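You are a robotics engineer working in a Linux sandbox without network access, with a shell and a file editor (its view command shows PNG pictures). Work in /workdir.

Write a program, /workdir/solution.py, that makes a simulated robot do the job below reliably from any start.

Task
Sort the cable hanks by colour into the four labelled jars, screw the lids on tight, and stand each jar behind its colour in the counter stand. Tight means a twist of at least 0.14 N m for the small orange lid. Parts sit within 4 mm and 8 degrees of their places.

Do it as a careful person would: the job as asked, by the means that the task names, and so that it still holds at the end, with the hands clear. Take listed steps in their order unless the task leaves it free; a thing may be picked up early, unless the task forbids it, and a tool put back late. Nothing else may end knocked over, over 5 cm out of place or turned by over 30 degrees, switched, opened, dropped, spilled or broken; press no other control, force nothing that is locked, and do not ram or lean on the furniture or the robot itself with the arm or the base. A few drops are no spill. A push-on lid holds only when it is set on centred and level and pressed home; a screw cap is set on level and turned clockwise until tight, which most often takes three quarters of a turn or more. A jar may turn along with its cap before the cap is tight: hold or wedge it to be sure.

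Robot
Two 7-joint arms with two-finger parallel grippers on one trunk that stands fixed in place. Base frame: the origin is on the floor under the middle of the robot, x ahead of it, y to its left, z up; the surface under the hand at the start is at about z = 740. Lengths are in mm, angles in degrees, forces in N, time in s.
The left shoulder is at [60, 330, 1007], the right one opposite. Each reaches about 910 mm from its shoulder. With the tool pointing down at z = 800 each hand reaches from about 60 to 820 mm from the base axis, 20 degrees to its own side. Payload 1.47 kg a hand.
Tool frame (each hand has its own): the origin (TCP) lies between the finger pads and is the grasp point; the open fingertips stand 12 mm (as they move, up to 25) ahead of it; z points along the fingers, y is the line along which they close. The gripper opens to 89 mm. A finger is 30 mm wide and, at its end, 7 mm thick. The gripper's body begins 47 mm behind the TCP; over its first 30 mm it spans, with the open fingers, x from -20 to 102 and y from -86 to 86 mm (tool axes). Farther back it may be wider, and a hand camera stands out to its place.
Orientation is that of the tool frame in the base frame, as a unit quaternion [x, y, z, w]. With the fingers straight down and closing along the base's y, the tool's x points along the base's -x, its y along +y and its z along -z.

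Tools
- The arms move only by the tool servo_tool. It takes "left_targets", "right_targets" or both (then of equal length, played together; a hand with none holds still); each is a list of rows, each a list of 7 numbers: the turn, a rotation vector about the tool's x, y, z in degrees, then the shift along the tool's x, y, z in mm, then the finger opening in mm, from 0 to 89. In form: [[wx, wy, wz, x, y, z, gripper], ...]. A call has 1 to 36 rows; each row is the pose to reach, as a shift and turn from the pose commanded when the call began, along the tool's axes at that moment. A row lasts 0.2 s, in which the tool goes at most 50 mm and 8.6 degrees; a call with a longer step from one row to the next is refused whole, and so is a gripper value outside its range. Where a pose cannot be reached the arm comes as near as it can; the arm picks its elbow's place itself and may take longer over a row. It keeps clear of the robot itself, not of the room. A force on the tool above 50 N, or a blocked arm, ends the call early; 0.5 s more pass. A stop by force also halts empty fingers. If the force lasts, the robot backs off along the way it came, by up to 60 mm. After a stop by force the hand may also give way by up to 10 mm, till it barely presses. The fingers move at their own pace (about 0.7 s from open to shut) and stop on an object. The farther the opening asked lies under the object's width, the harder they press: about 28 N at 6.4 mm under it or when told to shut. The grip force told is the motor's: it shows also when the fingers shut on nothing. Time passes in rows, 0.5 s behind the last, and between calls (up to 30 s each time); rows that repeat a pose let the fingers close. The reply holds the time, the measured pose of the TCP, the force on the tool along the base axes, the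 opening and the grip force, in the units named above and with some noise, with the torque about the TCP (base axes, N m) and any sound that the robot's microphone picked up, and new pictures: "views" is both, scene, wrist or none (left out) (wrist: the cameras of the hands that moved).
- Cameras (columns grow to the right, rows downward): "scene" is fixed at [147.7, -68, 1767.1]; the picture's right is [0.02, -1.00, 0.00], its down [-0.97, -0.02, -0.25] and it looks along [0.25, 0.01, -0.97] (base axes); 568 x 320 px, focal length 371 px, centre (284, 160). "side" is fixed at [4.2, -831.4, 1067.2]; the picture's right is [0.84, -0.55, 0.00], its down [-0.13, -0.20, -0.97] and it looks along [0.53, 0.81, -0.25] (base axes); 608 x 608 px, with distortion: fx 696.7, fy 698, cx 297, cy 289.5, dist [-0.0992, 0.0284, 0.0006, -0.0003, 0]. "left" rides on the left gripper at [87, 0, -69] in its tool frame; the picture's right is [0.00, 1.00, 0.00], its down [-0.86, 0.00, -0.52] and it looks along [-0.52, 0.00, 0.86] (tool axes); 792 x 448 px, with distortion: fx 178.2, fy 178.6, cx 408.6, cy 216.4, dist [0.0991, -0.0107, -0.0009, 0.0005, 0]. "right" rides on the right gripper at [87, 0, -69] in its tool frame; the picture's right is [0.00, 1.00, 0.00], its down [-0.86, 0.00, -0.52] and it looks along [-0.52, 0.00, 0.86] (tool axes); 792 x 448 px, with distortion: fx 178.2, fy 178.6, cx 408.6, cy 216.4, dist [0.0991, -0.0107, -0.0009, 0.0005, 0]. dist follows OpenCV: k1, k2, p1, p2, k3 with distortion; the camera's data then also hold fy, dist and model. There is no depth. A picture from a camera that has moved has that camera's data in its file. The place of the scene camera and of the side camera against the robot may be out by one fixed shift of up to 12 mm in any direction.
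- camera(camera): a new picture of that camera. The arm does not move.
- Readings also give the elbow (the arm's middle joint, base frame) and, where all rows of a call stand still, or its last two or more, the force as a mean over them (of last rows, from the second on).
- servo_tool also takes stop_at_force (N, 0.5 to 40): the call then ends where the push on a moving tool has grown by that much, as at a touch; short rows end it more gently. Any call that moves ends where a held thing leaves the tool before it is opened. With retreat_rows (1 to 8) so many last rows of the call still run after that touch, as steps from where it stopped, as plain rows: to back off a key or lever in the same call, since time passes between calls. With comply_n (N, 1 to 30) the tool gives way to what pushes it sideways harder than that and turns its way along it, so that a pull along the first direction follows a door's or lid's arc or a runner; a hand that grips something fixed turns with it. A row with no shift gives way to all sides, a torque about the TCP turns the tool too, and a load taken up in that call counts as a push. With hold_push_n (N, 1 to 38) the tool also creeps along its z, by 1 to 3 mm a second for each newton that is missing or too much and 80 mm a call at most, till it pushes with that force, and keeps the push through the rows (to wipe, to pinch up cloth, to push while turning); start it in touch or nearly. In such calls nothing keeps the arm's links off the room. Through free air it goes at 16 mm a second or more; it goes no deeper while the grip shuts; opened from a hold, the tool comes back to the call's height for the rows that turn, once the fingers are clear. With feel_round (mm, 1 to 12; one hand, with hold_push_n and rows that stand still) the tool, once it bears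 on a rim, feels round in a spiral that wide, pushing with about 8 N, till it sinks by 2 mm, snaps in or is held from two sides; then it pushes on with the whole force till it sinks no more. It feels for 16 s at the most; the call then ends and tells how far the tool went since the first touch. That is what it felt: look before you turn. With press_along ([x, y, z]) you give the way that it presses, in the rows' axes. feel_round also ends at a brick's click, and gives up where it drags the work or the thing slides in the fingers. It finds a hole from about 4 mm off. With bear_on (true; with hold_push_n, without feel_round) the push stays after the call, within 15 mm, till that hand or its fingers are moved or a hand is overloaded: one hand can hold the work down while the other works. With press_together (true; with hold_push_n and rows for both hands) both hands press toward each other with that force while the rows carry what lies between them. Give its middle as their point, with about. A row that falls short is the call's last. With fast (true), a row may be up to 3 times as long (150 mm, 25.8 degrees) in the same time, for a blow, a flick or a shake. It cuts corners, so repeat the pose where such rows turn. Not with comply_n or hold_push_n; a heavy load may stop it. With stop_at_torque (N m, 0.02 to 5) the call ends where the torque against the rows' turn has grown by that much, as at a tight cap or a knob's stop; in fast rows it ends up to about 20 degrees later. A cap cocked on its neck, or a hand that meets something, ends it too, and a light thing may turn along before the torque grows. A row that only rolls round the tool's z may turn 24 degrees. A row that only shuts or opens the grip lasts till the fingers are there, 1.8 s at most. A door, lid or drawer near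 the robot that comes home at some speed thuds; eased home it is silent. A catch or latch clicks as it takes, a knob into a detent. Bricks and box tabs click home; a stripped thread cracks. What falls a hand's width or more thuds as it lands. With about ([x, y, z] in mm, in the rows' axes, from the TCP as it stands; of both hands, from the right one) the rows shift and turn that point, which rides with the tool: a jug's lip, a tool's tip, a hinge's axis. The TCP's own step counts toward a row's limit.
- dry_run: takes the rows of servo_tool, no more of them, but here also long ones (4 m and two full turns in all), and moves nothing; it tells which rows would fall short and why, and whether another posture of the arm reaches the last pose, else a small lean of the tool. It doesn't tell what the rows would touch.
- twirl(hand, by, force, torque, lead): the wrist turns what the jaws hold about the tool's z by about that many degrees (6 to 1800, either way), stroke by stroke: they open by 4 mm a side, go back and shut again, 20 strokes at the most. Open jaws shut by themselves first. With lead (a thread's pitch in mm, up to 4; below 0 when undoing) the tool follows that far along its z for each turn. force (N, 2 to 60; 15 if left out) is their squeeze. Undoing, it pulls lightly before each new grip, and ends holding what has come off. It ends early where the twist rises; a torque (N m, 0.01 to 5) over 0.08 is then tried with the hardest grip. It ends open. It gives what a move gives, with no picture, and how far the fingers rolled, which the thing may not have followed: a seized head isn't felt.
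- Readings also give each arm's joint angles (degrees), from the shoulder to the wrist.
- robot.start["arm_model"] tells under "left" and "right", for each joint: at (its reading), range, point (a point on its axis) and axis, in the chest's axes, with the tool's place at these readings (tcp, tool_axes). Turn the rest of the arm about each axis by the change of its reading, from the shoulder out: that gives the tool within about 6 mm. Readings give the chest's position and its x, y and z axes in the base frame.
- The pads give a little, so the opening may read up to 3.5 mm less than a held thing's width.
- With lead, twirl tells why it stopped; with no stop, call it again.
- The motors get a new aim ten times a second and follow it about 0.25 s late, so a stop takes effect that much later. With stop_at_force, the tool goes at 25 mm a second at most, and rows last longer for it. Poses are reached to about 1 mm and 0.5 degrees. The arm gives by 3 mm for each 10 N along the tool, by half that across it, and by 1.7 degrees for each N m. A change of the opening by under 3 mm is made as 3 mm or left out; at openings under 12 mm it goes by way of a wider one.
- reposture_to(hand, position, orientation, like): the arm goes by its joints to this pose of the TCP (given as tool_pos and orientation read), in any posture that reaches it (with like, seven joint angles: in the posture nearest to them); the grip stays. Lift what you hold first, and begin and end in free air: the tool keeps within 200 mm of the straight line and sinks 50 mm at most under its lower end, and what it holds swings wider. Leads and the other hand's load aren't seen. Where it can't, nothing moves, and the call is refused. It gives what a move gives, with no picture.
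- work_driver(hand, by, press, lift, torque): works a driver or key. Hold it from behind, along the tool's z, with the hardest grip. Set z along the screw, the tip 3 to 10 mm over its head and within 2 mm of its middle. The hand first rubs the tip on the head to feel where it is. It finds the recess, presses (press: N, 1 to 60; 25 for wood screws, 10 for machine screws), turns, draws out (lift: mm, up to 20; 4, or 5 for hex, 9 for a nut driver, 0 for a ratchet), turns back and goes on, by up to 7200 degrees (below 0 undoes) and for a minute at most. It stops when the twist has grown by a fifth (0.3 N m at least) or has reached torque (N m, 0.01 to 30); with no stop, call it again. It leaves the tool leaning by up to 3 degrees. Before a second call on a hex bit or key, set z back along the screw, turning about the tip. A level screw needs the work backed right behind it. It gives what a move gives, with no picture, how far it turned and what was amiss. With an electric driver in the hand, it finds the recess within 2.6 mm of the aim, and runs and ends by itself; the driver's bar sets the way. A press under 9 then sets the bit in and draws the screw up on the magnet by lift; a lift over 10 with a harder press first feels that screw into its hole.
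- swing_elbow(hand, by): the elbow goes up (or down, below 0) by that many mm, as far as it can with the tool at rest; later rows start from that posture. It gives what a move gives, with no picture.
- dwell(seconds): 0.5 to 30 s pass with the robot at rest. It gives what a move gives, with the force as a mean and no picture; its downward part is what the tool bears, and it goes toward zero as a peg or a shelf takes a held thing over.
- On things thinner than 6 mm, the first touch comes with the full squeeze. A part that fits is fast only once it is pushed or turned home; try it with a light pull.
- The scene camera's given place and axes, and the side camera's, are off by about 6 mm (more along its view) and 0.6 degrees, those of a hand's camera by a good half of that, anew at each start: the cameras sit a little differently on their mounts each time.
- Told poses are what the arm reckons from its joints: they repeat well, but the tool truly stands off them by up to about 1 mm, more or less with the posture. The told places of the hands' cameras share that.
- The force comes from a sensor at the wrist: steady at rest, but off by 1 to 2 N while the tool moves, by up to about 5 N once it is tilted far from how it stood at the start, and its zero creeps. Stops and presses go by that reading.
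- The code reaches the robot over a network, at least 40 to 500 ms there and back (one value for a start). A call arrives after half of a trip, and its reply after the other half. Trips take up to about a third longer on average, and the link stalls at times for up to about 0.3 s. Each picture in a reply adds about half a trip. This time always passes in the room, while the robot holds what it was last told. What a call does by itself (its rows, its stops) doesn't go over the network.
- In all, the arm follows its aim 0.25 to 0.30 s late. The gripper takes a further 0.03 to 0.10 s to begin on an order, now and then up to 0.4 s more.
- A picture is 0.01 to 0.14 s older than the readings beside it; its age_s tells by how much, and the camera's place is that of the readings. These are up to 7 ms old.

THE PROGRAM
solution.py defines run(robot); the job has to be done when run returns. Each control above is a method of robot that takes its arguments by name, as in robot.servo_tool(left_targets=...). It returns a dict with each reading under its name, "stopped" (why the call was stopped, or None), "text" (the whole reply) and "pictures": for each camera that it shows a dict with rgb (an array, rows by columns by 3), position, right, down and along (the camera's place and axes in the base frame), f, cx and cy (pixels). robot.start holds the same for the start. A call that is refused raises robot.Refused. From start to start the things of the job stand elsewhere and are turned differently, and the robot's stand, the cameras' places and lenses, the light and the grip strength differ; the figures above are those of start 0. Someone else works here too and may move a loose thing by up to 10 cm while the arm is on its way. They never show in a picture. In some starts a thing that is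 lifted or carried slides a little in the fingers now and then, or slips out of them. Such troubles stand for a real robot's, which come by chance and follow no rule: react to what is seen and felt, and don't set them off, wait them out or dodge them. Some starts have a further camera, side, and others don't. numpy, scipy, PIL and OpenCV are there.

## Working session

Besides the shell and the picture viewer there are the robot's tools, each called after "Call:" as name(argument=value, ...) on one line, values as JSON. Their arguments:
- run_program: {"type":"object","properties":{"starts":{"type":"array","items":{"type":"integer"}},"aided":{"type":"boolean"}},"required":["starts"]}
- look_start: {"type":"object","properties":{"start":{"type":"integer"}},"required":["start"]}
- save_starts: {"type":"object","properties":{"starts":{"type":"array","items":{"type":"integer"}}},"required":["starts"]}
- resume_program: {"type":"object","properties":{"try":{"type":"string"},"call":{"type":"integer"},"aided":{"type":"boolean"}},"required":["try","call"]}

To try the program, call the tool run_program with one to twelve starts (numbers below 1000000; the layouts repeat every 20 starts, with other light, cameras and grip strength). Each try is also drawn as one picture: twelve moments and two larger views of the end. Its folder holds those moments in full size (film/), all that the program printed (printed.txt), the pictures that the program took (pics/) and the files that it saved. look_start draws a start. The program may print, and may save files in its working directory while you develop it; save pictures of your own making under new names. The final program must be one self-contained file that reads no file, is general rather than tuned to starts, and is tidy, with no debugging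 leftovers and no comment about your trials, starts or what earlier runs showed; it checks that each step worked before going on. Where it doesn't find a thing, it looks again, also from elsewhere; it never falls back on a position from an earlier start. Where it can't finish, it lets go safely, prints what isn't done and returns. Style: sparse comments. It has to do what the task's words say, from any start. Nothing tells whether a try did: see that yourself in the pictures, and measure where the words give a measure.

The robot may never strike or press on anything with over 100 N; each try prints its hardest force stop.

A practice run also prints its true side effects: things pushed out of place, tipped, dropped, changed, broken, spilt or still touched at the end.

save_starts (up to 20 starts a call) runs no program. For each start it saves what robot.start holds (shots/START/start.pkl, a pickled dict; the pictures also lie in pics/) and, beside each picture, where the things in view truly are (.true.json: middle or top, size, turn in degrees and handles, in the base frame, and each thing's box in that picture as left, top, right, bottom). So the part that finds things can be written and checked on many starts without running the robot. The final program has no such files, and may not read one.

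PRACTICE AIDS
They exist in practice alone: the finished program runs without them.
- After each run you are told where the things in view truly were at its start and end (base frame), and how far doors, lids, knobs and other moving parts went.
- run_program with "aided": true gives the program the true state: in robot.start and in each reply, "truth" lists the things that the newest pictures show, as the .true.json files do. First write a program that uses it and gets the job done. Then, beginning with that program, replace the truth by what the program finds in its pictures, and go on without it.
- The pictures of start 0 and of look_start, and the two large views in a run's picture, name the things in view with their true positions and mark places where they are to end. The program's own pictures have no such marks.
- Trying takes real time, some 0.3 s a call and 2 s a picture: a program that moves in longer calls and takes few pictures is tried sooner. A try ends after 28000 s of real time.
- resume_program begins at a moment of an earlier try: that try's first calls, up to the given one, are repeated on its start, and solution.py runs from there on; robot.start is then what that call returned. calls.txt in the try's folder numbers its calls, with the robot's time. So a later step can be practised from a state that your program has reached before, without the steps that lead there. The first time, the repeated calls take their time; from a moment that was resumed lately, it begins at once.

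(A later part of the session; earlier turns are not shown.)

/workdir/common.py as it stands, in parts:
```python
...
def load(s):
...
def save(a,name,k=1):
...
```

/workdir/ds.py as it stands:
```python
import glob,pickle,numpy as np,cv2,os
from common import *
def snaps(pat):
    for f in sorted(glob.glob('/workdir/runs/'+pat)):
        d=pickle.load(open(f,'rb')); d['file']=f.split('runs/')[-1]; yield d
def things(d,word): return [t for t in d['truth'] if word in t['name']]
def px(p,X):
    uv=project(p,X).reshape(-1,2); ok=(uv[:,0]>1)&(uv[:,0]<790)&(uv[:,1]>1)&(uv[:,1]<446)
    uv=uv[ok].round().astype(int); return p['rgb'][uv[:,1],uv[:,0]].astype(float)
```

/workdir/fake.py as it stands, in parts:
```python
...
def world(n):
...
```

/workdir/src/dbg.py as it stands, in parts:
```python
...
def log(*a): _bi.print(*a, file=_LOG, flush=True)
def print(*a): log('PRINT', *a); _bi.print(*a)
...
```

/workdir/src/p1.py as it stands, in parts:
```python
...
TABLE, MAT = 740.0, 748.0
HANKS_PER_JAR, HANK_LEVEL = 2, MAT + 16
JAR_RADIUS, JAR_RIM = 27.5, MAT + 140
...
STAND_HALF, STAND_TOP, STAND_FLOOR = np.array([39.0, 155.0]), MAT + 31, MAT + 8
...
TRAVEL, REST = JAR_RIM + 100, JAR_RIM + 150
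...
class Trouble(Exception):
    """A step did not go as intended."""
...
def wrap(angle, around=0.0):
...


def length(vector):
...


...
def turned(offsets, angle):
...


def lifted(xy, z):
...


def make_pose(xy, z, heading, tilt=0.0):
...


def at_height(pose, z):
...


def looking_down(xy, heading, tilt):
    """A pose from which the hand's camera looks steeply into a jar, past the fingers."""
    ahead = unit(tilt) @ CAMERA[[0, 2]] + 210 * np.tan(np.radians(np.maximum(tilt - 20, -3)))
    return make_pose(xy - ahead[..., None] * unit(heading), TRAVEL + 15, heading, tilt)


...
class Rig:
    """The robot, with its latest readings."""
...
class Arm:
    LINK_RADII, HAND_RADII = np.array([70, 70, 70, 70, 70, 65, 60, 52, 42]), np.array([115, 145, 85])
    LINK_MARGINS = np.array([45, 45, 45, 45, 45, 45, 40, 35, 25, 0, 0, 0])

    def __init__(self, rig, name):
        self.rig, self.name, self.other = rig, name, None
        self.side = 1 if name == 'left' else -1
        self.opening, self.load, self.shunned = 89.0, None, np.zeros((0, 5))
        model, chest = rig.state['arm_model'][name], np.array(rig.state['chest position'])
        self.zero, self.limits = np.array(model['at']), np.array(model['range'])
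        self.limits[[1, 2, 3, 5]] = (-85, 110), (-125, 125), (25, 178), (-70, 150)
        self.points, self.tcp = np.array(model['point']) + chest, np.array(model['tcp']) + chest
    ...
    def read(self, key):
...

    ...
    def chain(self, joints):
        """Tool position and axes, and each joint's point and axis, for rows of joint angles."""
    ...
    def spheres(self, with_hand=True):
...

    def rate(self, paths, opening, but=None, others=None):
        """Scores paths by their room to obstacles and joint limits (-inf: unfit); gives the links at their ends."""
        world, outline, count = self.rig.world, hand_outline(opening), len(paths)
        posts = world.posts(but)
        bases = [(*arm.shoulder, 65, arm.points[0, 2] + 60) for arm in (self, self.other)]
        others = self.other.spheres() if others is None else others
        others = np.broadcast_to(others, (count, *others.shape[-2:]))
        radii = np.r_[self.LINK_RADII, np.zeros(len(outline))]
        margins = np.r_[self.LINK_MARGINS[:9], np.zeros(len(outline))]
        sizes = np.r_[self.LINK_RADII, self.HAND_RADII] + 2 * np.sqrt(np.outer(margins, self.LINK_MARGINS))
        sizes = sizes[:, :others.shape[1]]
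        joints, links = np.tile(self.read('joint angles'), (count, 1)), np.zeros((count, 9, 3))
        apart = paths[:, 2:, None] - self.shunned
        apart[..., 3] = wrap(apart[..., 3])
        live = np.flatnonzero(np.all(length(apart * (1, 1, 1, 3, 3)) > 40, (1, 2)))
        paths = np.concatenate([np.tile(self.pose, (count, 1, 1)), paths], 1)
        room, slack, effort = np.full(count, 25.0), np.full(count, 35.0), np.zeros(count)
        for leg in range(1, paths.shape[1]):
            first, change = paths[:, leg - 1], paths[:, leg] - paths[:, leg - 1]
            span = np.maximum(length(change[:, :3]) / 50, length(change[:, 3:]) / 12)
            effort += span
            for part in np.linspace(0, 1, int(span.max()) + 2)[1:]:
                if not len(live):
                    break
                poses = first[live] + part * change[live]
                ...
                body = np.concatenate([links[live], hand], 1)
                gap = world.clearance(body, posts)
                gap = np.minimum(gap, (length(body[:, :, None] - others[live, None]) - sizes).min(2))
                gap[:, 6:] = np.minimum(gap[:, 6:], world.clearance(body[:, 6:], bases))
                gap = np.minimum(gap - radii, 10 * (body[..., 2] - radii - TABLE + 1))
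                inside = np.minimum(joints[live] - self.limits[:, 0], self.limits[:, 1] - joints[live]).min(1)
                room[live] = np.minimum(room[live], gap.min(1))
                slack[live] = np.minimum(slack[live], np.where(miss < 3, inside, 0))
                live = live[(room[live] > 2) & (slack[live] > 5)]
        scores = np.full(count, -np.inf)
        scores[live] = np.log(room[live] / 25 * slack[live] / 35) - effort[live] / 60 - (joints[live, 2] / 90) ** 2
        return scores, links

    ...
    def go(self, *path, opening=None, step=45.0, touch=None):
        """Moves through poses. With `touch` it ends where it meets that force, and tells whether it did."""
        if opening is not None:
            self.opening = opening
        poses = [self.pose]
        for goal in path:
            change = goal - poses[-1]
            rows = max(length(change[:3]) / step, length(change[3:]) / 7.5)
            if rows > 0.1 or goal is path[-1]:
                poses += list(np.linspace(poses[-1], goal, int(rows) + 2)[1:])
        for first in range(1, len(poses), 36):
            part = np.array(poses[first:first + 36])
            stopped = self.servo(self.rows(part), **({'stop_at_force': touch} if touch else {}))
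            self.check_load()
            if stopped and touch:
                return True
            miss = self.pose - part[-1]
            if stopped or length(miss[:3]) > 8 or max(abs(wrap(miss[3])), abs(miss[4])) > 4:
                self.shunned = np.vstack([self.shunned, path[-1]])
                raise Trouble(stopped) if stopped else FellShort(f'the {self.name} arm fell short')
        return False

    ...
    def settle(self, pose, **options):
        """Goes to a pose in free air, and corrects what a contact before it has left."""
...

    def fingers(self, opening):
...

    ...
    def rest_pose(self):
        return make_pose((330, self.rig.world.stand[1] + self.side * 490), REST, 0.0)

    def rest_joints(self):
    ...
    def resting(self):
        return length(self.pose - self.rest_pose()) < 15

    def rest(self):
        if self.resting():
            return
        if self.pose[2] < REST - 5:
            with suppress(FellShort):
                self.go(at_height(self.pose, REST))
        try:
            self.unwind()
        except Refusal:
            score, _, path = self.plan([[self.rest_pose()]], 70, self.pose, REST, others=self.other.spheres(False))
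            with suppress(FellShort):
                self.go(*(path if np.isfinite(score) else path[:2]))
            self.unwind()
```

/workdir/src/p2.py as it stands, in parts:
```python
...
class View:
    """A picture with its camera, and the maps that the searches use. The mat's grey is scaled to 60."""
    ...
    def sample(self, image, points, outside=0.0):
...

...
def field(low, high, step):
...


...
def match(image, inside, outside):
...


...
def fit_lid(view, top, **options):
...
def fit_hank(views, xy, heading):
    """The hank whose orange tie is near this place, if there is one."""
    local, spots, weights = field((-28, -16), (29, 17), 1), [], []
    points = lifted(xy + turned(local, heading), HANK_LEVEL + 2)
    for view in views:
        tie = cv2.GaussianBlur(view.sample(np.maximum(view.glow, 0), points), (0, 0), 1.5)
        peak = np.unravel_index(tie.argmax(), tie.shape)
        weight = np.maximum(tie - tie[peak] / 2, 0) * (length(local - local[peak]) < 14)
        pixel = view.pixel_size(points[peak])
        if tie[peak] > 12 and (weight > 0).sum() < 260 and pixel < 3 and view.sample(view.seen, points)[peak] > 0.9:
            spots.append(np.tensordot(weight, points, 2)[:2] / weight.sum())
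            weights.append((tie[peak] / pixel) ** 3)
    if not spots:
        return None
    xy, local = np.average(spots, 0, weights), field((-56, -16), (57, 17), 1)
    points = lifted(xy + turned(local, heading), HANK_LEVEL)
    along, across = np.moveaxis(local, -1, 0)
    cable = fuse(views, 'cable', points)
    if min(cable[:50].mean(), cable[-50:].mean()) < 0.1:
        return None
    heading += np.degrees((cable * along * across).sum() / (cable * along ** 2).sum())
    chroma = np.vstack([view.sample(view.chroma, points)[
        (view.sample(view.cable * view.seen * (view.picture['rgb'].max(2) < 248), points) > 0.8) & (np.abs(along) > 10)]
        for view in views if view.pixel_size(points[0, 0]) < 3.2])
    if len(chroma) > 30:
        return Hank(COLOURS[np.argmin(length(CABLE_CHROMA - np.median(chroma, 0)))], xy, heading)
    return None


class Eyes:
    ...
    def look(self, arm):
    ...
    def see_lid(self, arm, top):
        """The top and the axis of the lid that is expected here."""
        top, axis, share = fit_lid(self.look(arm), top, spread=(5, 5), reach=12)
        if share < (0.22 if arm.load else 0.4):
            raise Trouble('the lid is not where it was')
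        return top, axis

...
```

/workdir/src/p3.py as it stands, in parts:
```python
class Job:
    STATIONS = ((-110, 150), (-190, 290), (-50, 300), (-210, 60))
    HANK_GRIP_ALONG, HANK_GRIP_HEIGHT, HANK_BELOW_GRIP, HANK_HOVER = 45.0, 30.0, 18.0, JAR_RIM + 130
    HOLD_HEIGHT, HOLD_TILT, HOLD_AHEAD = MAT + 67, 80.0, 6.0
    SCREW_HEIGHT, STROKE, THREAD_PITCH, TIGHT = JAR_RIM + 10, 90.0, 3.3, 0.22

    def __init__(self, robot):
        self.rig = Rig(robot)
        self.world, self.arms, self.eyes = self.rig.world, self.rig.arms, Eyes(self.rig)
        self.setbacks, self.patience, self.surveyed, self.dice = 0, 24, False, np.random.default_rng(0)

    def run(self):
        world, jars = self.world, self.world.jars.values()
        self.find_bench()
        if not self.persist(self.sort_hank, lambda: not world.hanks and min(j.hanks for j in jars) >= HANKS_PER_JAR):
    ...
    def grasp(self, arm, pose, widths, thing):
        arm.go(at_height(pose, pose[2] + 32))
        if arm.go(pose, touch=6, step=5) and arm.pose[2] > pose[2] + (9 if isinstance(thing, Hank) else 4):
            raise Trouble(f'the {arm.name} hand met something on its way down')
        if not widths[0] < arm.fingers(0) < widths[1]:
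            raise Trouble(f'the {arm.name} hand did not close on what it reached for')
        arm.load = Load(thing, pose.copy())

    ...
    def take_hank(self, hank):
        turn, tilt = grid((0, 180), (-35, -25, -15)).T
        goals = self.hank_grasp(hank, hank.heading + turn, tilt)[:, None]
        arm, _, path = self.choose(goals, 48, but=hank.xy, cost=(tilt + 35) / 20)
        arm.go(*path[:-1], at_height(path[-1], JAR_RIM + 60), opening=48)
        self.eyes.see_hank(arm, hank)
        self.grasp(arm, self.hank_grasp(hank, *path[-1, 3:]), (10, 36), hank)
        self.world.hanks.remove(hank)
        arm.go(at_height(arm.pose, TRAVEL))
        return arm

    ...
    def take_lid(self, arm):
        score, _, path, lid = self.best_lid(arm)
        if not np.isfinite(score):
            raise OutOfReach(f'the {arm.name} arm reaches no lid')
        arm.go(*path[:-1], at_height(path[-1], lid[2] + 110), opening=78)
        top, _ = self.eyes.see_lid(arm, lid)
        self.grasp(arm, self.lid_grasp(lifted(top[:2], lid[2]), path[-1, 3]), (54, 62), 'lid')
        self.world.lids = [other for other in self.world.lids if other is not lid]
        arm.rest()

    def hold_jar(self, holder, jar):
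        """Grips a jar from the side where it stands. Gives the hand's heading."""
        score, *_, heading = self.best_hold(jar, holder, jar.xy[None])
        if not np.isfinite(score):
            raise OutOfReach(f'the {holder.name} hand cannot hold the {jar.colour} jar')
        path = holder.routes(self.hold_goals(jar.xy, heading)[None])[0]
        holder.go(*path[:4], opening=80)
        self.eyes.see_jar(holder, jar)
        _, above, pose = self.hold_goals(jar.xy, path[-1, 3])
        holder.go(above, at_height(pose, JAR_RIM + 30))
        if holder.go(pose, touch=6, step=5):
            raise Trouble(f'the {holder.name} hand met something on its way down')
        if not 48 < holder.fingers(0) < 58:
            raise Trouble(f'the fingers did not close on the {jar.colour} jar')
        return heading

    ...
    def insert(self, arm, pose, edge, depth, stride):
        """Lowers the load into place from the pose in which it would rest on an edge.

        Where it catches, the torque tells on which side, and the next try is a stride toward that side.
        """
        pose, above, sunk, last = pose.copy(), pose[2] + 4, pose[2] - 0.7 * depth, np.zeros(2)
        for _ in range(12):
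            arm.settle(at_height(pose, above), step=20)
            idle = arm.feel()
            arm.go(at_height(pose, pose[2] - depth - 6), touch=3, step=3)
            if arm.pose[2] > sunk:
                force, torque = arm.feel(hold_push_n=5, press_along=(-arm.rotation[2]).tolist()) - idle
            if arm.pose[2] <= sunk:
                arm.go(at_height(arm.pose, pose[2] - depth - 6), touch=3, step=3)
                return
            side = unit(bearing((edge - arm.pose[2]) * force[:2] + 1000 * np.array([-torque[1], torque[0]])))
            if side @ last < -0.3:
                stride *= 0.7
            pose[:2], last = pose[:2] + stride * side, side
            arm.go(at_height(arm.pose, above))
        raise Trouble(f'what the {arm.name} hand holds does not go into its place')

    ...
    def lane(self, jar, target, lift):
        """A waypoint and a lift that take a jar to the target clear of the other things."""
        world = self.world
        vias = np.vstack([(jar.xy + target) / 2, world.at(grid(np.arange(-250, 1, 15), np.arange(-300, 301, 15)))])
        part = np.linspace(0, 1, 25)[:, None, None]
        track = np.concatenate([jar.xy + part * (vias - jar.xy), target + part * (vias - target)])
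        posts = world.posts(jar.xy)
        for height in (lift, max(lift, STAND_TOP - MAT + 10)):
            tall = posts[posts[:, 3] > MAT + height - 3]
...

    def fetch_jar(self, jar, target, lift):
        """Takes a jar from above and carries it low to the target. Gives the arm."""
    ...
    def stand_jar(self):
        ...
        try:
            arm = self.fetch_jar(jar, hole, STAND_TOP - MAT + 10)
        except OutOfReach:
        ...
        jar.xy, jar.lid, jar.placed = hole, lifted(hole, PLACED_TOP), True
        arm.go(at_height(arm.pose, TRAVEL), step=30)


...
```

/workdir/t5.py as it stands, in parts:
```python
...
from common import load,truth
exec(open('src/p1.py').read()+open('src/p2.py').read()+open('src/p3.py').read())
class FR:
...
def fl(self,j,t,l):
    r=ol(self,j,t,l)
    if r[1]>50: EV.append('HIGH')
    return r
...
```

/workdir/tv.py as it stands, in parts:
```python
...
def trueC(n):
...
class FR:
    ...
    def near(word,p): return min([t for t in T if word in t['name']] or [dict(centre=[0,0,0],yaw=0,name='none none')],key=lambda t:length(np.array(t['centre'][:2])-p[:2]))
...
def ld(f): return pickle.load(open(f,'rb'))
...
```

```bash
cd /workdir; cat > k20.py <<'EOF'
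from tv import *
import glob
for f in sorted(glob.glob('runs/015*/*level_load-see_lid*.pkl')):
    d=ld(f); st=d['state']; c=d['cam']; p=np.array(st[c+'_tool_pos'])
    v=View(d['pic'],d['mount'],d['grey'])
    lid=min([t for t in d['truth'] if 'lid' in t['name']],key=lambda t:length(np.array(t['centre'])-p))
    jar=lid['centre'][2]-p[2]>-5
    out=[]
    for dz in (0,-6,-12,-18):
        top,axis,share=fit_lid(v,p+(0,0,dz+(6 if jar else -6)),spread=(5,5),reach=12)
        out.append((share,top-8*axis-lid['centre'],np.degrees(axis[:2])))
    b=int(np.argmax([o[0] for o in out]))
    if b or '270' in f or length(out[0][1])>5: print(f[9:22],'JAR' if jar else 'lid',c[0],'%.0f'%(lid['centre'][2]-p[2]),lid['tilt'],b,*['%.2f%s%s'%o for o in out])
EOF
python3 k20.py
```

```text
start260/159_ lid l -15 0 2 0.79[ 0.4 -0.3 -2.5][ 0.3 -0.2] 0.78[ 0.2 -0.4 -2.8][ 0.7 -0.1] 0.81[-0.  -0.4 -3.2][1.2 0. ] 0.31[ -3.5  -1.7 -11.1][-4.6 -0.3]
start260/321_ lid r -14 0 1 0.82[-0.   0.1 -3.1][ 0.  -0.2] 0.85[-0.1 -0.  -3.2][ 0.4 -0.1] 0.85[-0.2 -0.2 -3.5][0.6 0.2] 0.08[ -2.2  -0.8 -15.8][-1.   0.2]
start260/400_ lid r -14 0 1 0.82[-0.5  0.3 -3.6][-0.1 -0.1] 0.83[-0.7  0.2 -3.9][0.4 0.1] 0.83[-1.  -0.  -4.3][0.9 0.2] 0.64[-2.   0.1 -5.9][ 1.4 -2.2]
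start260/496_ JAR l -3 0 2 0.56[-0.   0.1 -2.5][-0.3  0.9] 0.65[-0.3  0.7 -3.3][-0.3 -0.1] 0.67[-0.7  1.2 -4. ][ 0.3 -0.8] 0.08[ -0.7   0.1 -12.7][0.3 0.3]
start260/528_ JAR r -3 0 2 0.67[ 0.1 -0.6 -3. ][-0.3  1.4] 0.67[ 0.  -0.4 -3.3][-0.1  1.1] 0.71[-0.3  0.1 -4. ][-0.   0.2] 0.28[ -2.8   3.7 -11.8][-1.1  5.1]
start261/156_ lid l -16 0 2 0.74[-0.8 -1.6 -2.7][-0.9 -0.7] 0.75[-1.  -1.6 -3.1][-0.5 -0.6] 0.82[-1.3 -1.7 -3.3][-0.2 -0.5] 0.75[-2.2 -1.6 -4.4][ 1.1 -0.3]
start261/217_ lid r -14 1 1 0.82[-0.5 -0.9 -3.7][ 0.8 -0.1] 0.83[-0.7 -0.9 -3.9][ 1.  -0.2] 0.83[-0.9 -0.9 -4.2][1.4 0.1] 0.06[ -1.3  -0.3 -15.7][ 0.1 -0.2]
start261/435_ JAR r -2 0 1 0.68[ 0.2 -0.9 -3.1][ 0.3 -0.1] 0.69[ 0.2 -1.2 -3.5][0.1 0.4] 0.32[ 0.2 -2.7 -6.8][-0.4 -3.2] 0.10[ -1.5  -6.5 -16.1][-1.1  0. ]
start261/452_ JAR l -3 0 1 0.68[-1.7 -0.5 -2.8][-0.9  1.5] 0.71[-1.9 -0.2 -3.2][-0.6  1.1] 0.71[-2.1  0.1 -3.6][-0.4  0.7] 0.10[ -1.   -2.2 -13.5][0.1 0.4]
start263/157_ lid l -14 0 2 0.79[ 0.5 -0.6 -2.5][-0.2 -0.7] 0.79[ 0.4 -0.7 -2.8][-0.  -0.5] 0.83[ 0.2 -1.  -3.3][0.4 0.1] 0.46[-1.3 -2.4 -6.7][ 3.1 -2.2]
start263/230_ lid l -14 1 2 0.67[ 0.2 -0.8 -3.6][-0.2 -0.7] 0.71[ 0.1 -1.  -3.9][-0.1 -0.3] 0.74[-0.1 -1.2 -4.3][0.2 0.1] 0.25[ -1.7  -5.3 -13.5][-2.6 -4.5]
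start263/491_ JAR l -2 1 1 0.64[-0.3 -1.1 -2.9][-0.2 -1.1] 0.67[-0.4 -1.4 -3.2][ 0.1 -0.7] 0.65[-0.6 -1.7 -3.6][ 0.3 -0.2] 0.15[  0.4  -3.2 -16.3][-0.8 -0.4]
start264/332_ lid l -14 0 2 0.86[ 0.4 -0.3 -2.3][-0.3 -0.2] 0.86[ 0.2 -0.5 -2.5][-0.2  0.1] 0.88[ 0.1 -0.6 -2.8][0.  0.3] 0.07[ -1.6  -0.6 -15.5][-0.4 -0.5]
start266/158_ lid r -14 1 1 0.89[ 0.5 -0.9 -2.5][0.5 0.8] 0.90[ 0.4 -1.  -2.6][0.5 1.1] 0.89[ 0.3 -1.1 -2.9][0.6 1.4] 0.81[ 0.3 -1.3 -3.1][-0.3  1. ]
start266/219_ lid r -14 0 1 0.82[ 0.8 -0.1 -2.6][ 0.3 -0.2] 0.83[ 0.8 -0.2 -2.7][ 0.5 -0. ] 0.83[ 0.9 -0.4 -2.9][0.6 0.3] 0.50[ 1.1 -0.9 -4.3][-1.2 -1.3]
start266/280_ lid l -14 0 2 0.78[-1.1 -0.7 -3.3][ 1.9 -0.1] 0.82[-1.4 -0.8 -3.6][2.2 0.1] 0.83[-1.6 -0.8 -3.9][2.4 0.4] 0.24[ -6.4  -3.8 -15. ][-2.6 -1.8]
start266/359_ lid l -15 0 1 0.79[ 1.  -0.3 -2.1][-0.8 -1.6] 0.82[ 0.7 -0.6 -2.5][-0.6 -1.2] 0.81[ 0.5 -0.8 -2.8][-0.6 -0.6] 0.57[-1.  -1.7 -5.5][ 2.2 -2.9]
start266/447_ JAR l -2 0 1 0.42[ 0.6 -0.7 -1.8][-0.8  0.5] 0.44[ 0.6 -1.  -2.4][0.4 0.1] 0.26[ 0.3 -3.3 -7.3][-1.  -4.4] 0.10[  2.5  -2.4 -14.6][-0.  -0.6]
start267/159_ lid l -14 0 1 0.81[ 0.6 -0.4 -3.4][ 0.  -1.3] 0.83[ 0.3 -0.4 -3.8][ 0.6 -1. ] 0.81[-0.1 -0.4 -4.3][ 1.3 -0.5] 0.60[-1.2 -0.3 -6. ][ 1.4 -2. ]
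start267/223_ lid l -14 0 2 0.81[-0.3 -0.3 -3.8][ 0.4 -0.5] 0.85[-0.5 -0.4 -4.1][ 0.9 -0.4] 0.86[-0.7 -0.4 -4.4][ 1.3 -0.5] 0.86[-1.  -0.4 -4.7][ 1.4 -0.4]
start267/288_ lid r -14 0 1 0.81[-0.3 -0.8 -2.1][ 0.  -0.7] 0.86[-0.6 -0.9 -2.5][ 0.4 -0.4] 0.82[-1.  -1.  -2.9][0.9 0.1] 0.08[ -3.6  -0.9 -17.4][ 0.1 -0.2]
start267/378_ lid r -15 0 1 0.81[-0.4 -1.8 -2.8][ 0.1 -0.8] 0.83[-0.5 -2.2 -3.4][ 0.5 -0.1] 0.83[-0.6 -2.3 -3.5][ 0.5 -0.1] 0.25[ -2.   -7.6 -13.4][-1.4 -3.4]
start267/471_ JAR l -1 0 2 0.86[ 0.8 -0.4 -3.9][ 0.3 -0.5] 0.89[ 0.8 -0.3 -4.1][ 0.4 -0.8] 0.90[ 0.8 -0.1 -4.5][ 0.8 -1.4] 0.89[ 0.8 -0.1 -4.6][ 0.7 -1.7]
start267/489_ JAR r -4 1 1 0.39[ 0.5  0.2 -1.1][-0.4 -0.4] 0.40[ 0.  -0.2 -2.5][1.  0.9] 0.40[-0.6 -0.7 -4. ][2.9 1.8] 0.18[ -3.8  -3.  -14.2][0.2 0.1]
start267/504_ JAR r -4 0 2 0.67[-1.  -0.5 -2.5][-0.  -0.4] 0.74[-1.1 -0.9 -2.9][ 0.2 -0.2] 0.75[-1.3 -1.5 -3.5][0.9 0.5] 0.10[ -5.1  -5.2 -14.4][-0.8  0.4]
start269/156_ lid l -11 1 2 0.75[-1.2 -1.4 -3.1][2.7 0.3] 0.71[-1.7 -1.4 -3.5][3.  0.7] 0.85[-1.3 -1.4 -3.2][ 1.4 -0. ] 0.11[ -0.8  -0.8 -14.2][ 0.  -0.4]
start269/224_ lid r -15 0 2 0.81[ 1.2 -1.7 -3.2][ 0.2 -0.2] 0.83[ 1.  -1.9 -3.5][0.4 0.2] 0.86[ 0.7 -2.  -3.8][0.8 0.3] 0.32[ -2.7  -3.6 -10.5][ 0.2 -3.2]
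start269/453_ JAR r -2 1 2 0.67[ 1.5 -0.6 -3.6][ 1.  -1.1] 0.67[ 1.8 -1.2 -4.4][ 0.9 -0.3] 0.68[ 2.1 -1.7 -4.9][0.7 0.3] 0.06[  1.    0.5 -17. ][0.2 0. ]
start269/489_ JAR r -4 0 2 0.67[ 0.6 -0.8 -2.7][ 0.1 -0.7] 0.71[ 0.5 -1.2 -3.1][ 0.1 -0.3] 0.72[ 0.5 -1.5 -3.4][ 0.1 -0. ] 0.21[ -1.   -6.1 -12.1][ 0.2 -3.9]
start270/156_ lid l -27 1 3 0.25[4.3 1.3 8.3][3.6 0.9] 0.68[-0.1 -0.6 -2.4][-0.2 -1.6] 0.78[-0.6 -0.8 -3.2][ 0.4 -0.6] 0.79[-0.8 -0.8 -3.6][ 1.1 -0.5]
start270/158_ lid l -26 3 1 0.31[3.5 1.3 7.8][2.5 0.5] 0.79[-0.4 -0.5 -3.5][-2.7 -1.5] 0.76[-0.5 -0.6 -3.8][-2.2 -1.5] 0.75[-0.8 -0.6 -4.2][-1.7 -1.3]
start270/261_ lid l -23 0 3 0.35[ 2.  -0.2  2.4][2.4 0.4] 0.75[-0.2 -1.  -3.2][-0.3 -0.8] 0.78[-0.6 -1.1 -3.8][ 0.6 -0.7] 0.79[-0.9 -1.2 -4.4][ 1.2 -0.3]
start270/359_ lid l -12 1 1 0.79[-1.  -0.3 -3.6][ 1.3 -0.2] 0.82[-1.3 -0.3 -4.1][ 2.  -0.2] 0.81[-1.6 -0.2 -4.5][ 2.6 -0.1] 0.22[ -8.   -1.1 -17.5][-2.4 -0.5]
start270/420_ lid r -14 0 2 0.85[ 0.3 -0.2 -3.4][0.5 0.3] 0.89[ 0.3 -0.3 -3.5][0.6 0.3] 0.90[ 0.2 -0.5 -3.7][0.7 0.6] 0.88[ 0.2 -0.5 -3.8][0.5 0.5]
start270/525_ lid r -13 0 2 0.79[-0.4 -1.  -3.7][ 0.4 -0.3] 0.83[-0.5 -1.  -3.8][ 0.5 -0.2] 0.85[-0.8 -1.1 -4.1][0.8 0. ] 0.28[ -5.5  -3.8 -14.4][-4.1 -2.8]
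start270/605_ JAR r -3 1 0 0.62[ 0.9 -0.9 -2.7][0.5 0.2] 0.62[ 1.1 -1.2 -3.1][0.3 0.7] 0.10[ -0.2   1.5 -10.7][1.1 0.1] 0.07[  0.9  -0.7 -14.8][0.1 0.2]
start270/628_ JAR l -4 1 3 0.83[-0.7 -1.1 -3.1][-1. -1.] 0.88[-0.7 -1.  -3.3][-0.8 -1.4] 0.88[-0.6 -0.9 -3.6][-0.7 -2.1] 0.89[-0.6 -0.7 -3.9][-0.4 -2.4]
start270/651_ JAR r -1 0 0 0.67[ 0.1 -0.1 -2.7][-0.3 -0.6] 0.67[-0.1 -0.3 -2.9][-0.2 -0.4] 0.29[-1.4 -2.3 -6.7][-1.8 -1.6] 0.07[  1.1   0.6 -14.5][-0.6  0.1]
start270/666_ JAR r -2 1 0 0.32[ 0.2  0.3 -2. ][ 0.6 -2. ] 0.32[ 0.5 -0.1 -3. ][-0.2 -0.9] 0.31[ 1.1 -0.8 -4.9][-2.5  0.7] 0.07[ -0.4  -2.9 -17.7][ 0.2 -0.2]
start272/156_ lid r -13 1 2 0.83[-0.7  0.7 -3.3][ 1.2 -0.1] 0.85[-0.7  0.6 -3.5][ 1.2 -0. ] 0.89[-0.9  0.3 -3.9][1.2 0.6] 0.28[ -3.4  -5.  -15.5][-0.2 -4. ]
start272/288_ lid l -15 0 1 0.83[-0.5 -1.6 -2.9][-0.   0.3] 0.85[-0.7 -1.7 -3.2][0.5 0.4] 0.83[-1.  -1.8 -3.4][0.8 0.4] 0.61[-1.9 -1.9 -5. ][ 1.7 -1.7]
start272/367_ lid l -15 0 1 0.75[ 0.5 -1.  -2.9][ 0.1 -0.6] 0.79[ 0.5 -1.1 -3.1][ 0.5 -0.3] 0.79[ 0.2 -1.5 -3.6][0.5 0.4] 0.56[-0.9 -2.3 -5.5][ 2.1 -1. ]
start272/441_ JAR l -4 0 2 0.67[ 0.1  0.1 -2.4][-0.4  1.6] 0.68[ 0.1  0.4 -2.7][-0.5  1.3] 0.71[ 0.1  0.7 -3.1][-0.4  0.9] 0.44[ 0.1  1.3 -4. ][-1.1  2. ]
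start272/457_ JAR l -3 1 3 0.76[ 0.5  0.3 -3.7][0.9 0.1] 0.79[ 0.6  0.5 -3.8][ 0.9 -0. ] 0.76[ 0.6  0.7 -4.1][ 0.7 -0.3] 0.83[ 0.7  0.7 -4.2][0.9 0.1]
start272/478_ JAR l -3 1 2 0.50[-0.1  0.  -2.5][1.5 1.1] 0.51[ 0.   0.3 -2.7][1.6 0.7] 0.53[-0.   0.6 -3.1][0.9 0.7] 0.42[ 0.2  1.1 -4.3][-0.7  2. ]
start272/516_ JAR l -2 0 1 0.83[-0.  -1.2 -3.4][-0.5 -0. ] 0.86[-0.  -1.1 -3.7][-0.4 -0.6] 0.83[-0.  -0.9 -4. ][-0.2 -1. ] 0.83[-0.  -0.8 -4.2][ 0.2 -1.3]
start273/163_ lid r -13 0 1 0.81[ 1.  -2.1 -2.8][-0.2 -0.7] 0.83[ 0.9 -2.1 -2.8][-0.3 -0.6] 0.82[ 0.6 -2.4 -3.3][-0.   0.2] 0.21[ -3.5  -7.7 -16.3][-1.9 -2.5]
start273/239_ lid r -15 0 1 0.83[-0.8 -2.  -2.9][-0.1  0.4] 0.85[-0.9 -2.1 -3. ][0.1 0.2] 0.82[-1.1 -2.2 -3.3][0.4 0.3] 0.29[-3.5 -2.9 -7.8][-0.3 -2.4]
start273/415_ lid l -15 1 2 0.76[-0.1 -1.  -2.8][0.7 0.4] 0.78[-0.4 -1.1 -3.1][0.8 0.7] 0.79[-0.6 -1.3 -3.4][1.2 1. ] 0.24[ -5.4  -5.7 -14.9][-1.5 -2.2]
start273/489_ JAR r -2 0 1 0.57[ 2.3 -1.9 -3.8][0.3 0.6] 0.58[ 2.8 -2.4 -4.5][-0.1  1.3] 0.58[ 2.9 -2.7 -4.8][-0.4  1.5] 0.07[  1.1  -1.  -16.1][0.1 0.1]
start273/506_ JAR l -2 0 1 0.40[-0.7 -1.  -2.8][-0.5  1.2] 0.47[-0.6 -0.7 -3.2][-0.6  1. ] 0.46[-0.6 -0.2 -3.7][-0.2  0.3] 0.06[ -1.1  -0.8 -10.6][ 0.2 -0. ]
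start273/524_ JAR r -3 1 1 0.53[ 0.  -2.1 -2.4][-0.2  0.2] 0.56[-0.1 -2.5 -2.8][0.2 0.9] 0.56[-0.3 -2.8 -3.1][0.6 1.1] 0.10[  0.9  -0.5 -13.7][ 0.2 -0.2]
start273/540_ JAR r -3 1 1 0.56[ 0.1 -1.8 -1.7][-1.2  1.3] 0.62[-0.1 -1.5 -2.1][-1.   0.9] 0.35[-1.2 -0.2 -4.5][1.3 2.2] 0.19[ -4.4   5.2 -14.4][-0.6  2.9]
start274/168_ lid r -14 0 2 0.83[-0.4 -0.9 -2.3][-0.  -0.2] 0.90[-0.5 -1.1 -2.5][ 0.2 -0.1] 0.94[-0.6 -1.2 -2.7][0.3 0.1] 0.60[-0.6 -2.1 -4. ][-1.5  0.8]
start274/300_ lid r -14 0 2 0.88[ 0.2 -0.9 -1.8][ 0.7 -0.5] 0.88[ 0.2 -1.1 -2. ][ 0.7 -0.2] 0.89[ 0.2 -1.3 -2.2][ 0.8 -0. ] 0.10[  0.5  -7.4 -15.2][ 0.9 -0.8]
start274/370_ lid l -14 1 1 0.72[ 0.7 -1.6 -2.5][-0.7 -0.6] 0.74[ 0.7 -1.8 -2.8][-0.5 -0.4] 0.71[ 0.5 -2.  -3.1][-0.2 -0.1] 0.46[ 0.2 -2.5 -4.5][-0.9 -1.6]
start274/443_ JAR r -2 0 1 0.71[ 1.2  0.  -2.6][-0.1  0.1] 0.72[ 1.4 -0.1 -2.8][-0.2  0.4] 0.08[ -0.5  -0.9 -12.7][-0.5  0.4] 0.08[  1.5   0.5 -17.2][-0.  -0.1]
start274/460_ JAR l -1 0 1 0.42[-1.3 -0.7 -2.3][-0.9  1.1] 0.50[-1.5 -0.2 -3. ][-0.3  0.7] 0.28[-2.9  2.1 -7.5][-1.4  0.3] 0.08[-2.   0.9 -9.2][ 0.5 -0. ]
start274/493_ JAR r -3 0 1 0.69[-0.9 -0.5 -1.8][-0.6  0.6] 0.71[-1.1 -0.2 -2.2][-0.4  0.3] 0.68[-1.4  0.4 -2.8][-0.1 -0.5] 0.07[ -0.8  -1.1 -12.1][-0.1  0.1]
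start275/221_ lid r -15 0 1 0.79[-0.1 -1.  -2.8][-0.5  0. ] 0.83[-0.3 -1.  -3.1][-0.1  0.4] 0.76[-0.6 -1.  -3.6][0.5 0.7] 0.78[-0.8 -1.1 -3.9][0.7 0.9]
start275/371_ lid r -15 1 2 0.79[ 0.2 -0.7 -2.4][-0.2  0. ] 0.81[ 0.  -0.9 -2.8][-0.   0.6] 0.82[-0.2 -1.  -3.2][0.2 1.1] 0.81[-0.4 -1.2 -3.5][0.6 1.3]
start275/480_ JAR r -4 1 1 0.62[ 0.6 -0.7 -1.9][ 0.5 -1.5] 0.65[ 0.5 -1.  -2.3][ 0.4 -0.9] 0.62[ 0.6 -1.2 -2.7][-0.3 -1.1] 0.10[ -0.9  -3.3 -12.5][-1.3 -0.6]
```

```bash
cd /workdir; cat > k21.py <<'EOF'
from tv import *
import re,glob
def setq(arm,q):
    t,R,P,A=arm.chain(np.array([q],float))
    st=arm.rig.state; st[arm.name+'_joint angles']=q; st[arm.name+'_tool_pos']=t[0]; st[arm.name+'_orientation']=Rotation.from_matrix(R[0]).as_quat()
    return P[0]
for run in sorted(glob.glob('runs/01[0-5]*')):
    try: st=pickle.load(open(run+'/start.pkl','rb')); L=open(run+'/log.txt')
    except: continue
    rig=Rig(FR(dict(st))); seen=set(); near=[]
    for l in L:
        m=re.match(r'(\d+) t(\S+) (\S+) ([lr]) \[(.*?)\] q \[(.*?)\]',l)
        if not m: continue
        if float(m[2])>1800: break
        arm=rig.arms[m[4]=='r']; q=np.array(m[6].split(),float); P=setq(arm,q)
        S=arm.spheres(False); O=arm.other.spheres(False)
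        base=np.linspace(arm.other.points[0]-(0,0,100),O[0],8)
        D=length(S[:,None]-O); i,j=np.unravel_index(D.argmin(),D.shape)
        B=length(S[:,None]-base); bi,bj=np.unravel_index(B.argmin(),B.shape)
        hit='meet the other' in l
        near.append((B.min(),bi,bj,hit,m[1]))
        if hit and m[3] not in seen:
            seen.add(m[3]); print(run[5:],m[1],m[4],'links %.0f'%D.min(),i,j,'base %.0f'%B.min(),bi,bj,S[bi],O[0],arm.other.points[0])
    ok=[n for n in near if not n[3]]
    if ok: print('   ',run[5:],'least base without a stop %.0f'%min(ok)[0],min(ok)[1:])
EOF
python3 k21.py | cut -c1-200
```

```text
011_start200 185 l links 181 7 0 base 181 7 7 [ 167.7 -205.  1080.5] [  60.  -330.  1007.1] [  60.  -330.  1007.1]
    011_start200 least base without a stop 217 (np.int64(7), np.int64(0), False, '138')
011_start201 81 l links 183 7 1 base 195 8 7 [ 241.3 -262.8 1032.9] [  60.  -330.  1007.1] [  60.  -330.  1007.1]
    011_start201 least base without a stop 201 (np.int64(8), np.int64(7), False, '80')
    011_start207 least base without a stop 283 (np.int64(7), np.int64(7), False, '81')
    011_start212 least base without a stop 173 (np.int64(7), np.int64(1), False, '300')
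012_start220 187 r links 183 7 8 base 314 7 7 [ 272.   174.5 1177.6] [  59.9  330.1 1007. ] [  59.9  330.1 1007. ]
    012_start220 least base without a stop 226 (np.int64(7), np.int64(0), False, '315')
012_start223 384 l links 211 7 5 base 232 8 7 [ 234.8 -183.2 1049.3] [  60.  -330.2 1007. ] [  60.  -330.2 1007. ]
    012_start223 least base without a stop 232 (np.int64(8), np.int64(7), False, '386')
    012_start226 least base without a stop 260 (np.int64(7), np.int64(7), False, '203')
    012_start229 least base without a stop 358 (np.int64(7), np.int64(7), False, '438')
    014_start242 least base without a stop 225 (np.int64(7), np.int64(1), False, '463')
    014_start245 least base without a stop 237 (np.int64(7), np.int64(0), False, '401')
    014_start248 least base without a stop 216 (np.int64(7), np.int64(1), False, '151')
    014_start251 least base without a stop 256 (np.int64(7), np.int64(1), False, '361')
    015_start260 least base without a stop 215 (np.int64(7), np.int64(1), False, '395')
    015_start261 least base without a stop 223 (np.int64(7), np.int64(1), False, '199')
    015_start263 least base without a stop 215 (np.int64(7), np.int64(1), False, '349')
015_start264 409 r links 189 8 0 base 189 8 7 [ 214.6  222.1 1024.7] [  60.   330.1 1007. ] [  60.   330.1 1007. ]
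    015_start264 least base without a stop 196 (np.int64(8), np.int64(7), False, '477')
    015_start266 least base without a stop 219 (np.int64(7), np.int64(1), False, '354')
    015_start267 least base without a stop 237 (np.int64(7), np.int64(7), False, '372')
    015_start269 least base without a stop 228 (np.int64(7), np.int64(1), False, '369')
    015_start270 least base without a stop 228 (np.int64(7), np.int64(1), False, '520')
    015_start272 least base without a stop 248 (np.int64(7), np.int64(7), False, '282')
    015_start273 least base without a stop 219 (np.int64(7), np.int64(1), False, '335')
    015_start274 least base without a stop 223 (np.int64(7), np.int64(0), False, '163')
    015_start275 least base without a stop 224 (np.int64(7), np.int64(1), False, '366')
```

```bash
cd /workdir; python3 -c "
from tv import *
for n in range(20): print(n,trueC(n),end='; ')
"; ls shots/3/pics; python3 - <<'EOF'
import sys; sys.path.insert(0,'/workdir')
from tv import *
from common import load
from PIL import Image
ims=[]
for n in (0,4,10,17):
    st=load(n); v=View(st['pictures']['scene']); C=trueC(n)
    cells=field((C[0]-600,C[1]-800),(C[0]+300,C[1]+800),2.5)
    im=v.sample(st['pictures']['scene']['rgb'],lifted(cells,740))[::-1,::-1].copy()
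    for u in range(-600,301,100): im[int((300-u)/2.5)-1,::6]=(255,0,0) if u else (255,255,0)
    for w in range(-800,800,100): im[::6,int((800-w)/2.5)-1]=(255,0,0) if w else (255,255,0)
    ims.append(im)
Image.fromarray(np.vstack([np.hstack(ims[:2]),np.hstack(ims[2:])])).save('v/table.png')
EOF
```

```text
0 [549. -65.]; 1 [ 499. -115.]; 2 [599.  85.]; 3 [499.  35.]; 4 [499.  85.]; 5 [599. -15.]; 6 [599.  35.]; 7 [ 649. -115.]; 8 [549.  35.]; 9 [ 649. -115.]; 10 [649. -65.]; 11 [ 649. -115.]; 12 [649.  85.]; 13 [499. -15.]; 14 [549.  35.]; 15 [549. -15.]; 16 [649.  35.]; 17 [549. -15.]; 18 [649. -65.]; 19 [649. -65.]; 000_left.json
000_left.png
000_left.true.json
000_right.json
000_right.png
000_right.true.json
000_scene.json
000_scene.png
000_scene.true.json
000_side.json
000_side.png
000_side.true.json
```

View /workdir/v/table.png

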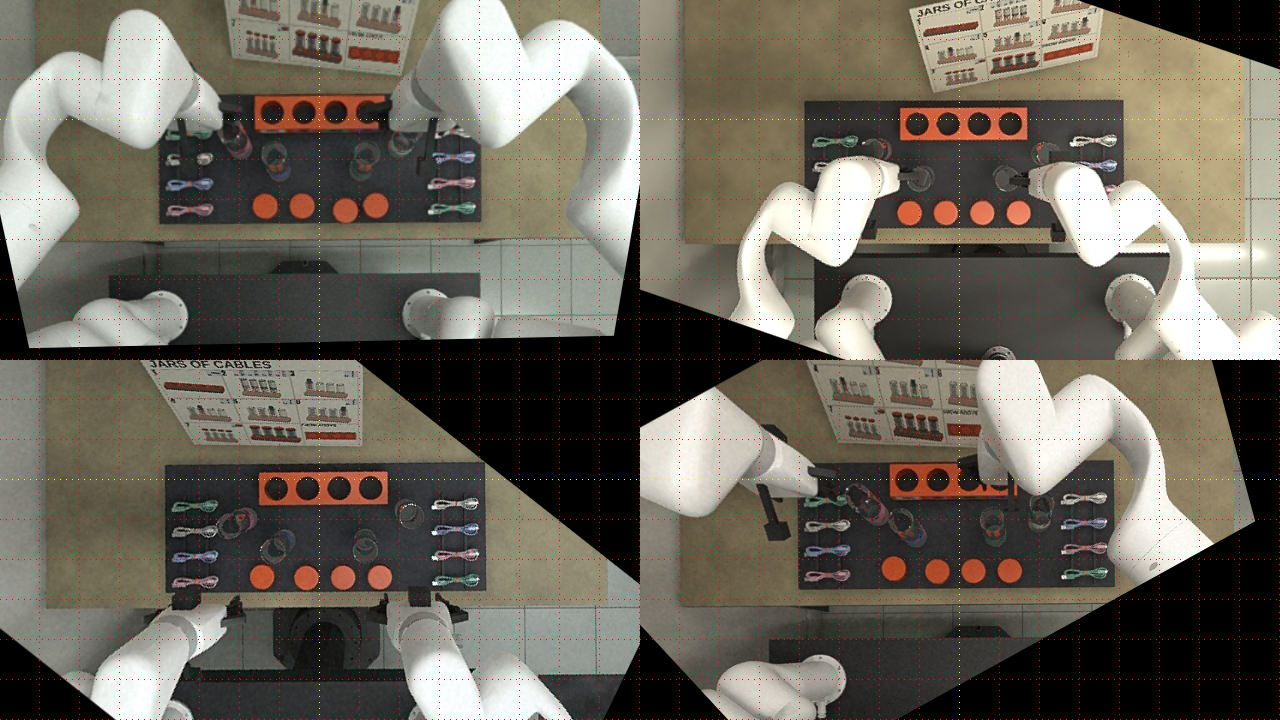

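```bash
cd /workdir; cp -r src src_v2; python3 - <<'EOF'
def sub(f,*pairs):
    s=open(f).read()
    for a,b in pairs:
        assert s.count(a)==1,(f,a,s.count(a)); s=s.replace(a,b)
    open(f,'w').write(s)
sub('src/p1.py',
("""    LINK_MARGINS = np.array([45, 45, 45, 45, 45, 45, 40, 35, 25, 0, 0, 0])
""","""    LINK_MARGIN = 88.0
"""),
("""        margins = np.r_[self.LINK_MARGINS[:9], np.zeros(len(outline))]
        sizes = np.r_[self.LINK_RADII, self.HAND_RADII] + 2 * np.sqrt(np.outer(margins, self.LINK_MARGINS))
        sizes = sizes[:, :others.shape[1]]
        joints, links = np.tile(self.read('joint angles'), (count, 1)), np.zeros((count, 9, 3))
        apart = paths[:, 2:, None] - self.shunned
        apart[..., 3] = wrap(apart[..., 3])
        live = np.flatnonzero(np.all(length(apart * (1, 1, 1, 3, 3)) > 40, (1, 2)))
        paths = np.concatenate([np.tile(self.pose, (count, 1, 1)), paths], 1)
""","""        sizes = np.tile(np.r_[self.LINK_RADII, self.HAND_RADII][:others.shape[1]], (len(radii), 1))
        sizes[:9, :9] += self.LINK_MARGIN
        joints, links = np.tile(self.read('joint angles'), (count, 1)), np.zeros((count, 9, 3))
        paths, live = np.concatenate([np.tile(self.pose, (count, 1, 1)), paths], 1), np.arange(count)
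"""),
("""    LINK_MARGIN = 88.0""","""    LINK_MARGIN = 88"""),
("""                live = live[(room[live] > 2) & (slack[live] > 5)]
""","""                shunned = np.any(pose_distance(poses[:, None], self.shunned) < 35, 1) & (leg > 1)
                live = live[(room[live] > 2) & (slack[live] > 5) & ~shunned]
"""),
("""def looking_down(""","""def pose_distance(first, second):
    apart = first - second
    return np.hypot(length(apart[..., :3]), 3 * length(wrap(apart[..., 3:])))


def looking_down("""),
("self.shunned = np.vstack([self.shunned, path[-1]])","self.shunned = np.vstack([self.shunned, self.pose])"),
("""        return make_pose((330, self.rig.world.stand[1] + self.side * 490), REST, 0.0)
""","""        x, y = self.rig.world.stand
        return make_pose((max(330, x - 220), y + self.side * 490), REST, 0.0)
"""),
("return length(self.pose - self.rest_pose()) < 15","return pose_distance(self.pose, self.rest_pose()) < 15"),
)
sub('src/p2.py',
("points = lifted(xy + turned(local, heading), HANK_LEVEL + 2)","points = lifted(xy + turned(local, heading), HANK_LEVEL + 4)"),
('''        """The top and the axis of the lid that is expected here."""
        top, axis, share = fit_lid(self.look(arm), top, spread=(5, 5), reach=12)
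''','''        """The top and the axis of the lid that is expected here. In the hand it may have slid down."""
        view, slides = self.look(arm), np.array((0, 8, 16) if arm.load else (0,))
        fits = [fit_lid(view, top - (0, 0, slide), spread=(5, 5), reach=12) for slide in slides]
        top, axis, share = fits[np.argmax([fit[2] for fit in fits] - slides / 100)]
'''),
)
sub('src/p3.py',
("= 45.0, 30.0, 18.0, JAR_RIM + 130","= 47.0, 31.0, 19.0, JAR_RIM + 130"),
("""        if not widths[0] < arm.fingers(0) < widths[1]:
            raise""","""        width, arm.opening = arm.fingers(widths[0] - 8), 0
        if not widths[0] < width < widths[1]:
            raise"""),
("(10, 36), hank)","(8, 36), hank)"),
("at_height(path[-1], lid[2] + 110), opening=78)","at_height(path[-1], path[-1, 2] + 32), opening=78)"),
("at_height(pose, JAR_RIM + 30))","at_height(pose, JAR_RIM + 50))"),
("""        for _ in range(12):
            arm.settle(at_height(pose, above), step=20)
""","""        if arm.go(at_height(pose, above), touch=4, step=5):
            raise Trouble(f'what the {arm.name} hand holds met something too early')
        for _ in range(12):
            arm.settle(at_height(pose, above))
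"""),
("max(lift, STAND_TOP - MAT + 10)","max(lift, self.OVER_STAND)"),
("self.fetch_jar(jar, hole, STAND_TOP - MAT + 10)","self.fetch_jar(jar, hole, self.OVER_STAND)"),
("""JAR_RIM + 10, 90.0, 3.3, 0.22
""","""JAR_RIM + 10, 90.0, 3.3, 0.22
    OVER_STAND = STAND_TOP - MAT + 20
"""),
("""        arm.go(at_height(arm.pose, TRAVEL), step=30)
""","""        with suppress(FellShort):
            arm.go(at_height(arm.pose, TRAVEL), step=30)
"""),
)
sub('t5.py',("if r[1]>50:","if r[1]>60:"))
EOF
grep -n "settle" src/*.py; (python3 t5.py 0 1 2 3 4 5 6 7 8 9 > o1.txt 2>&1 & python3 t5.py 10 11 12 13 14 15 16 17 18 19 > o2.txt 2>&1; wait); cat o1.txt o2.txt | cut -c1-330
```

```text
src/p1.py:359:    def settle(self, pose, **options):
src/p3.py:357:            arm.settle(at_height(pose, above))
0 [549. -65.] 810 25 25 r r r r l l l l-25 (-1.5) l cap:p[-76. 195.] (-1.8) r cap:g[-131. -100.] l SHIFT (-3.7) r cap:b[-85.  50.] r SHIFT (-99.0) r cap:w[ -85. -250.] r l r r
1 [ 499. -115.] 822 24 28 r r r r l l l l-25 (-2.2) r cap:g[-128. -111.] l SHIFT (-3.3) l cap:p[-85. 225.] r SHIFT (-4.1) r cap:b[-85.  25.] r SHIFT (-99.0) l cap:w[-125.  125.] r r r l
2 [599.  85.] 782 21 16 r r r r-25 l l l l-25 (-0.7) r cap:w[ -76. -195.] (-1.2) r cap:g[-131. -100.] (-1.7) l cap:b[-131.  100.] l SHIFT (-99.0) l cap:p[-165.  225.] l l l l
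3 [499.  35.] 847 26 31 l l l l r r r r (-2.2) l cap:b[-124.   92.] r SHIFT (-2.9) r cap:w[ -85. -250.] l SHIFT (-2.9) l cap:p[-85. 250.] r SHIFT (-2.9) r cap:g[ -85. -125.] r l l r
4 [499.  85.] 820 23 24 l l l l r r r r-25 (-1.6) r cap:w[ -76. -195.] (-2.1) l cap:b[-131.  100.] r SHIFT (-3.6) r cap:g[ -85. -100.] l SHIFT (-99.0) l cap:p[-85.   0.] l l l l
5 [599. -15.] 770 23 13 r r r r l l l l-25 (-1.3) l cap:p[-76. 195.] (-1.5) r cap:g[-113. -100.] (-1.5) r cap:w[ -76. -195.] (-1.6) l cap:b[-131.  100.] r l r r15
6 [599.  35.] 797 25 17 l l l l r r r r (-0.9) r cap:w[ -62. -210.] (-1.7) r cap:g[-131. -100.] (-1.7) l cap:b[-128.  113.] l SHIFT (-99.0) l cap:p[-125.  250.] r l l r15
7 [ 649. -115.] 787 23 14 r r r r l l l l (-0.8) l cap:p[-76. 195.] (-1.3) l cap:b[-131.  100.] (-1.7) r cap:g[-125. -114.] r SHIFT (-99.0) r cap:w[-165.   -0.] r l15 HIGH r15 r
8 [549.  35.] 802 24 23 r r r r-25 l l l l (-1.9) l cap:b[-122.   91.] r SHIFT (-2.3) r cap:w[-105. -225.] (-2.1) r cap:g[-131. -100.] l SHIFT (-99.0) l cap:p[-85. 250.] r l r r15
9 [ 649. -115.] 780 22 14 l l l l r r r r-25 (-0.8) l cap:p[-89. 200.] (-1.3) l cap:b[-131.  100.] (-1.5) r cap:g[-131. -100.] r SHIFT (-99.0) r cap:w[-165.   -0.] r r HIGH r15 r
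10 [649. -65.] 786 23 17 r r r r l l l l (-0.9) l cap:p[-76. 195.] (-1.0) l cap:b[-131.  100.] (-1.5) r cap:g[-131. -100.] r SHIFT (-99.0) r cap:w[-185. -225.] r l15 r r15
11 [ 649. -115.] 786 23 15 r r r r l l l l (-0.8) l cap:p[-76. 195.] (-1.3) l cap:b[-131.  100.] (-1.5) r cap:g[-131. -100.] r SHIFT (-99.0) r cap:w[-165.   -0.] r l15 HIGH r15 r
12 [649.  85.] 789 22 16 l l l l r r r r (-0.7) r cap:w[ -76. -195.] (-1.2) r cap:g[-131. -100.] (-1.5) l cap:b[-131.  100.] l SHIFT (-99.0) l cap:p[-185.  225.] l l15 l l
13 [499. -15.] 837 27 30 r r r r l l l l (-2.2) r cap:g[-131. -100.] r SHIFT (-4.3) r cap:w[ -85. -250.] l SHIFT (-4.3) l cap:p[-85. 250.] l SHIFT (-3.5) l cap:b[-85. 150.] r l r r
14 [549.  35.] 790 24 17 UNW(56,611,930) l l l l r r r r-25 (-1.2) r cap:w[ -68. -212.] (-1.9) l cap:b[-131.  100.] (-2.1) r cap:g[-131. -100.] l SHIFT (-99.0) l cap:p[-105.  250.] r l r r
15 [549. -15.] 809 25 24 l l l l r r r r-25 (-1.6) l cap:p[-76. 195.] (-1.9) r cap:g[-131. -100.] r SHIFT (-2.2) r cap:w[-105. -250.] l SHIFT (-2.3) l cap:b[-85.  75.] r l r r
16 [649.  35.] 793 24 16 l l l l r r r r-25 (-1.4) r cap:w[ -76. -195.] (-1.5) r cap:g[-131. -100.] (-1.5) l cap:b[-131.  100.] l SHIFT (-99.0) l cap:p[-145.  200.] r l r r30
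17 [549. -15.] 769 22 13 r r r r-25 l l l l (-1.6) r cap:w[ -96. -209.] (-1.3) r cap:g[-131. -100.] (-1.6) l cap:p[-76. 195.] (-1.6) l cap:b[-131.  100.] r l r r
18 [649. -65.] 790 23 16 r r r r l l l l-25 (-0.9) l cap:p[-76. 195.] (-1.0) l cap:b[-131.  100.] (-1.5) r cap:g[-131. -100.] r SHIFT (-99.0) r cap:w[-165. -200.] r l15 r r15
19 [649. -65.] 797 24 17 l l l l-25 r r r r (-0.9) l cap:p[-76. 195.] (-1.0) l cap:b[-131.  100.] (-1.6) r cap:g[-131. -100.] r SHIFT (-99.0) r cap:w[-185. -225.] r l15 r r15
```

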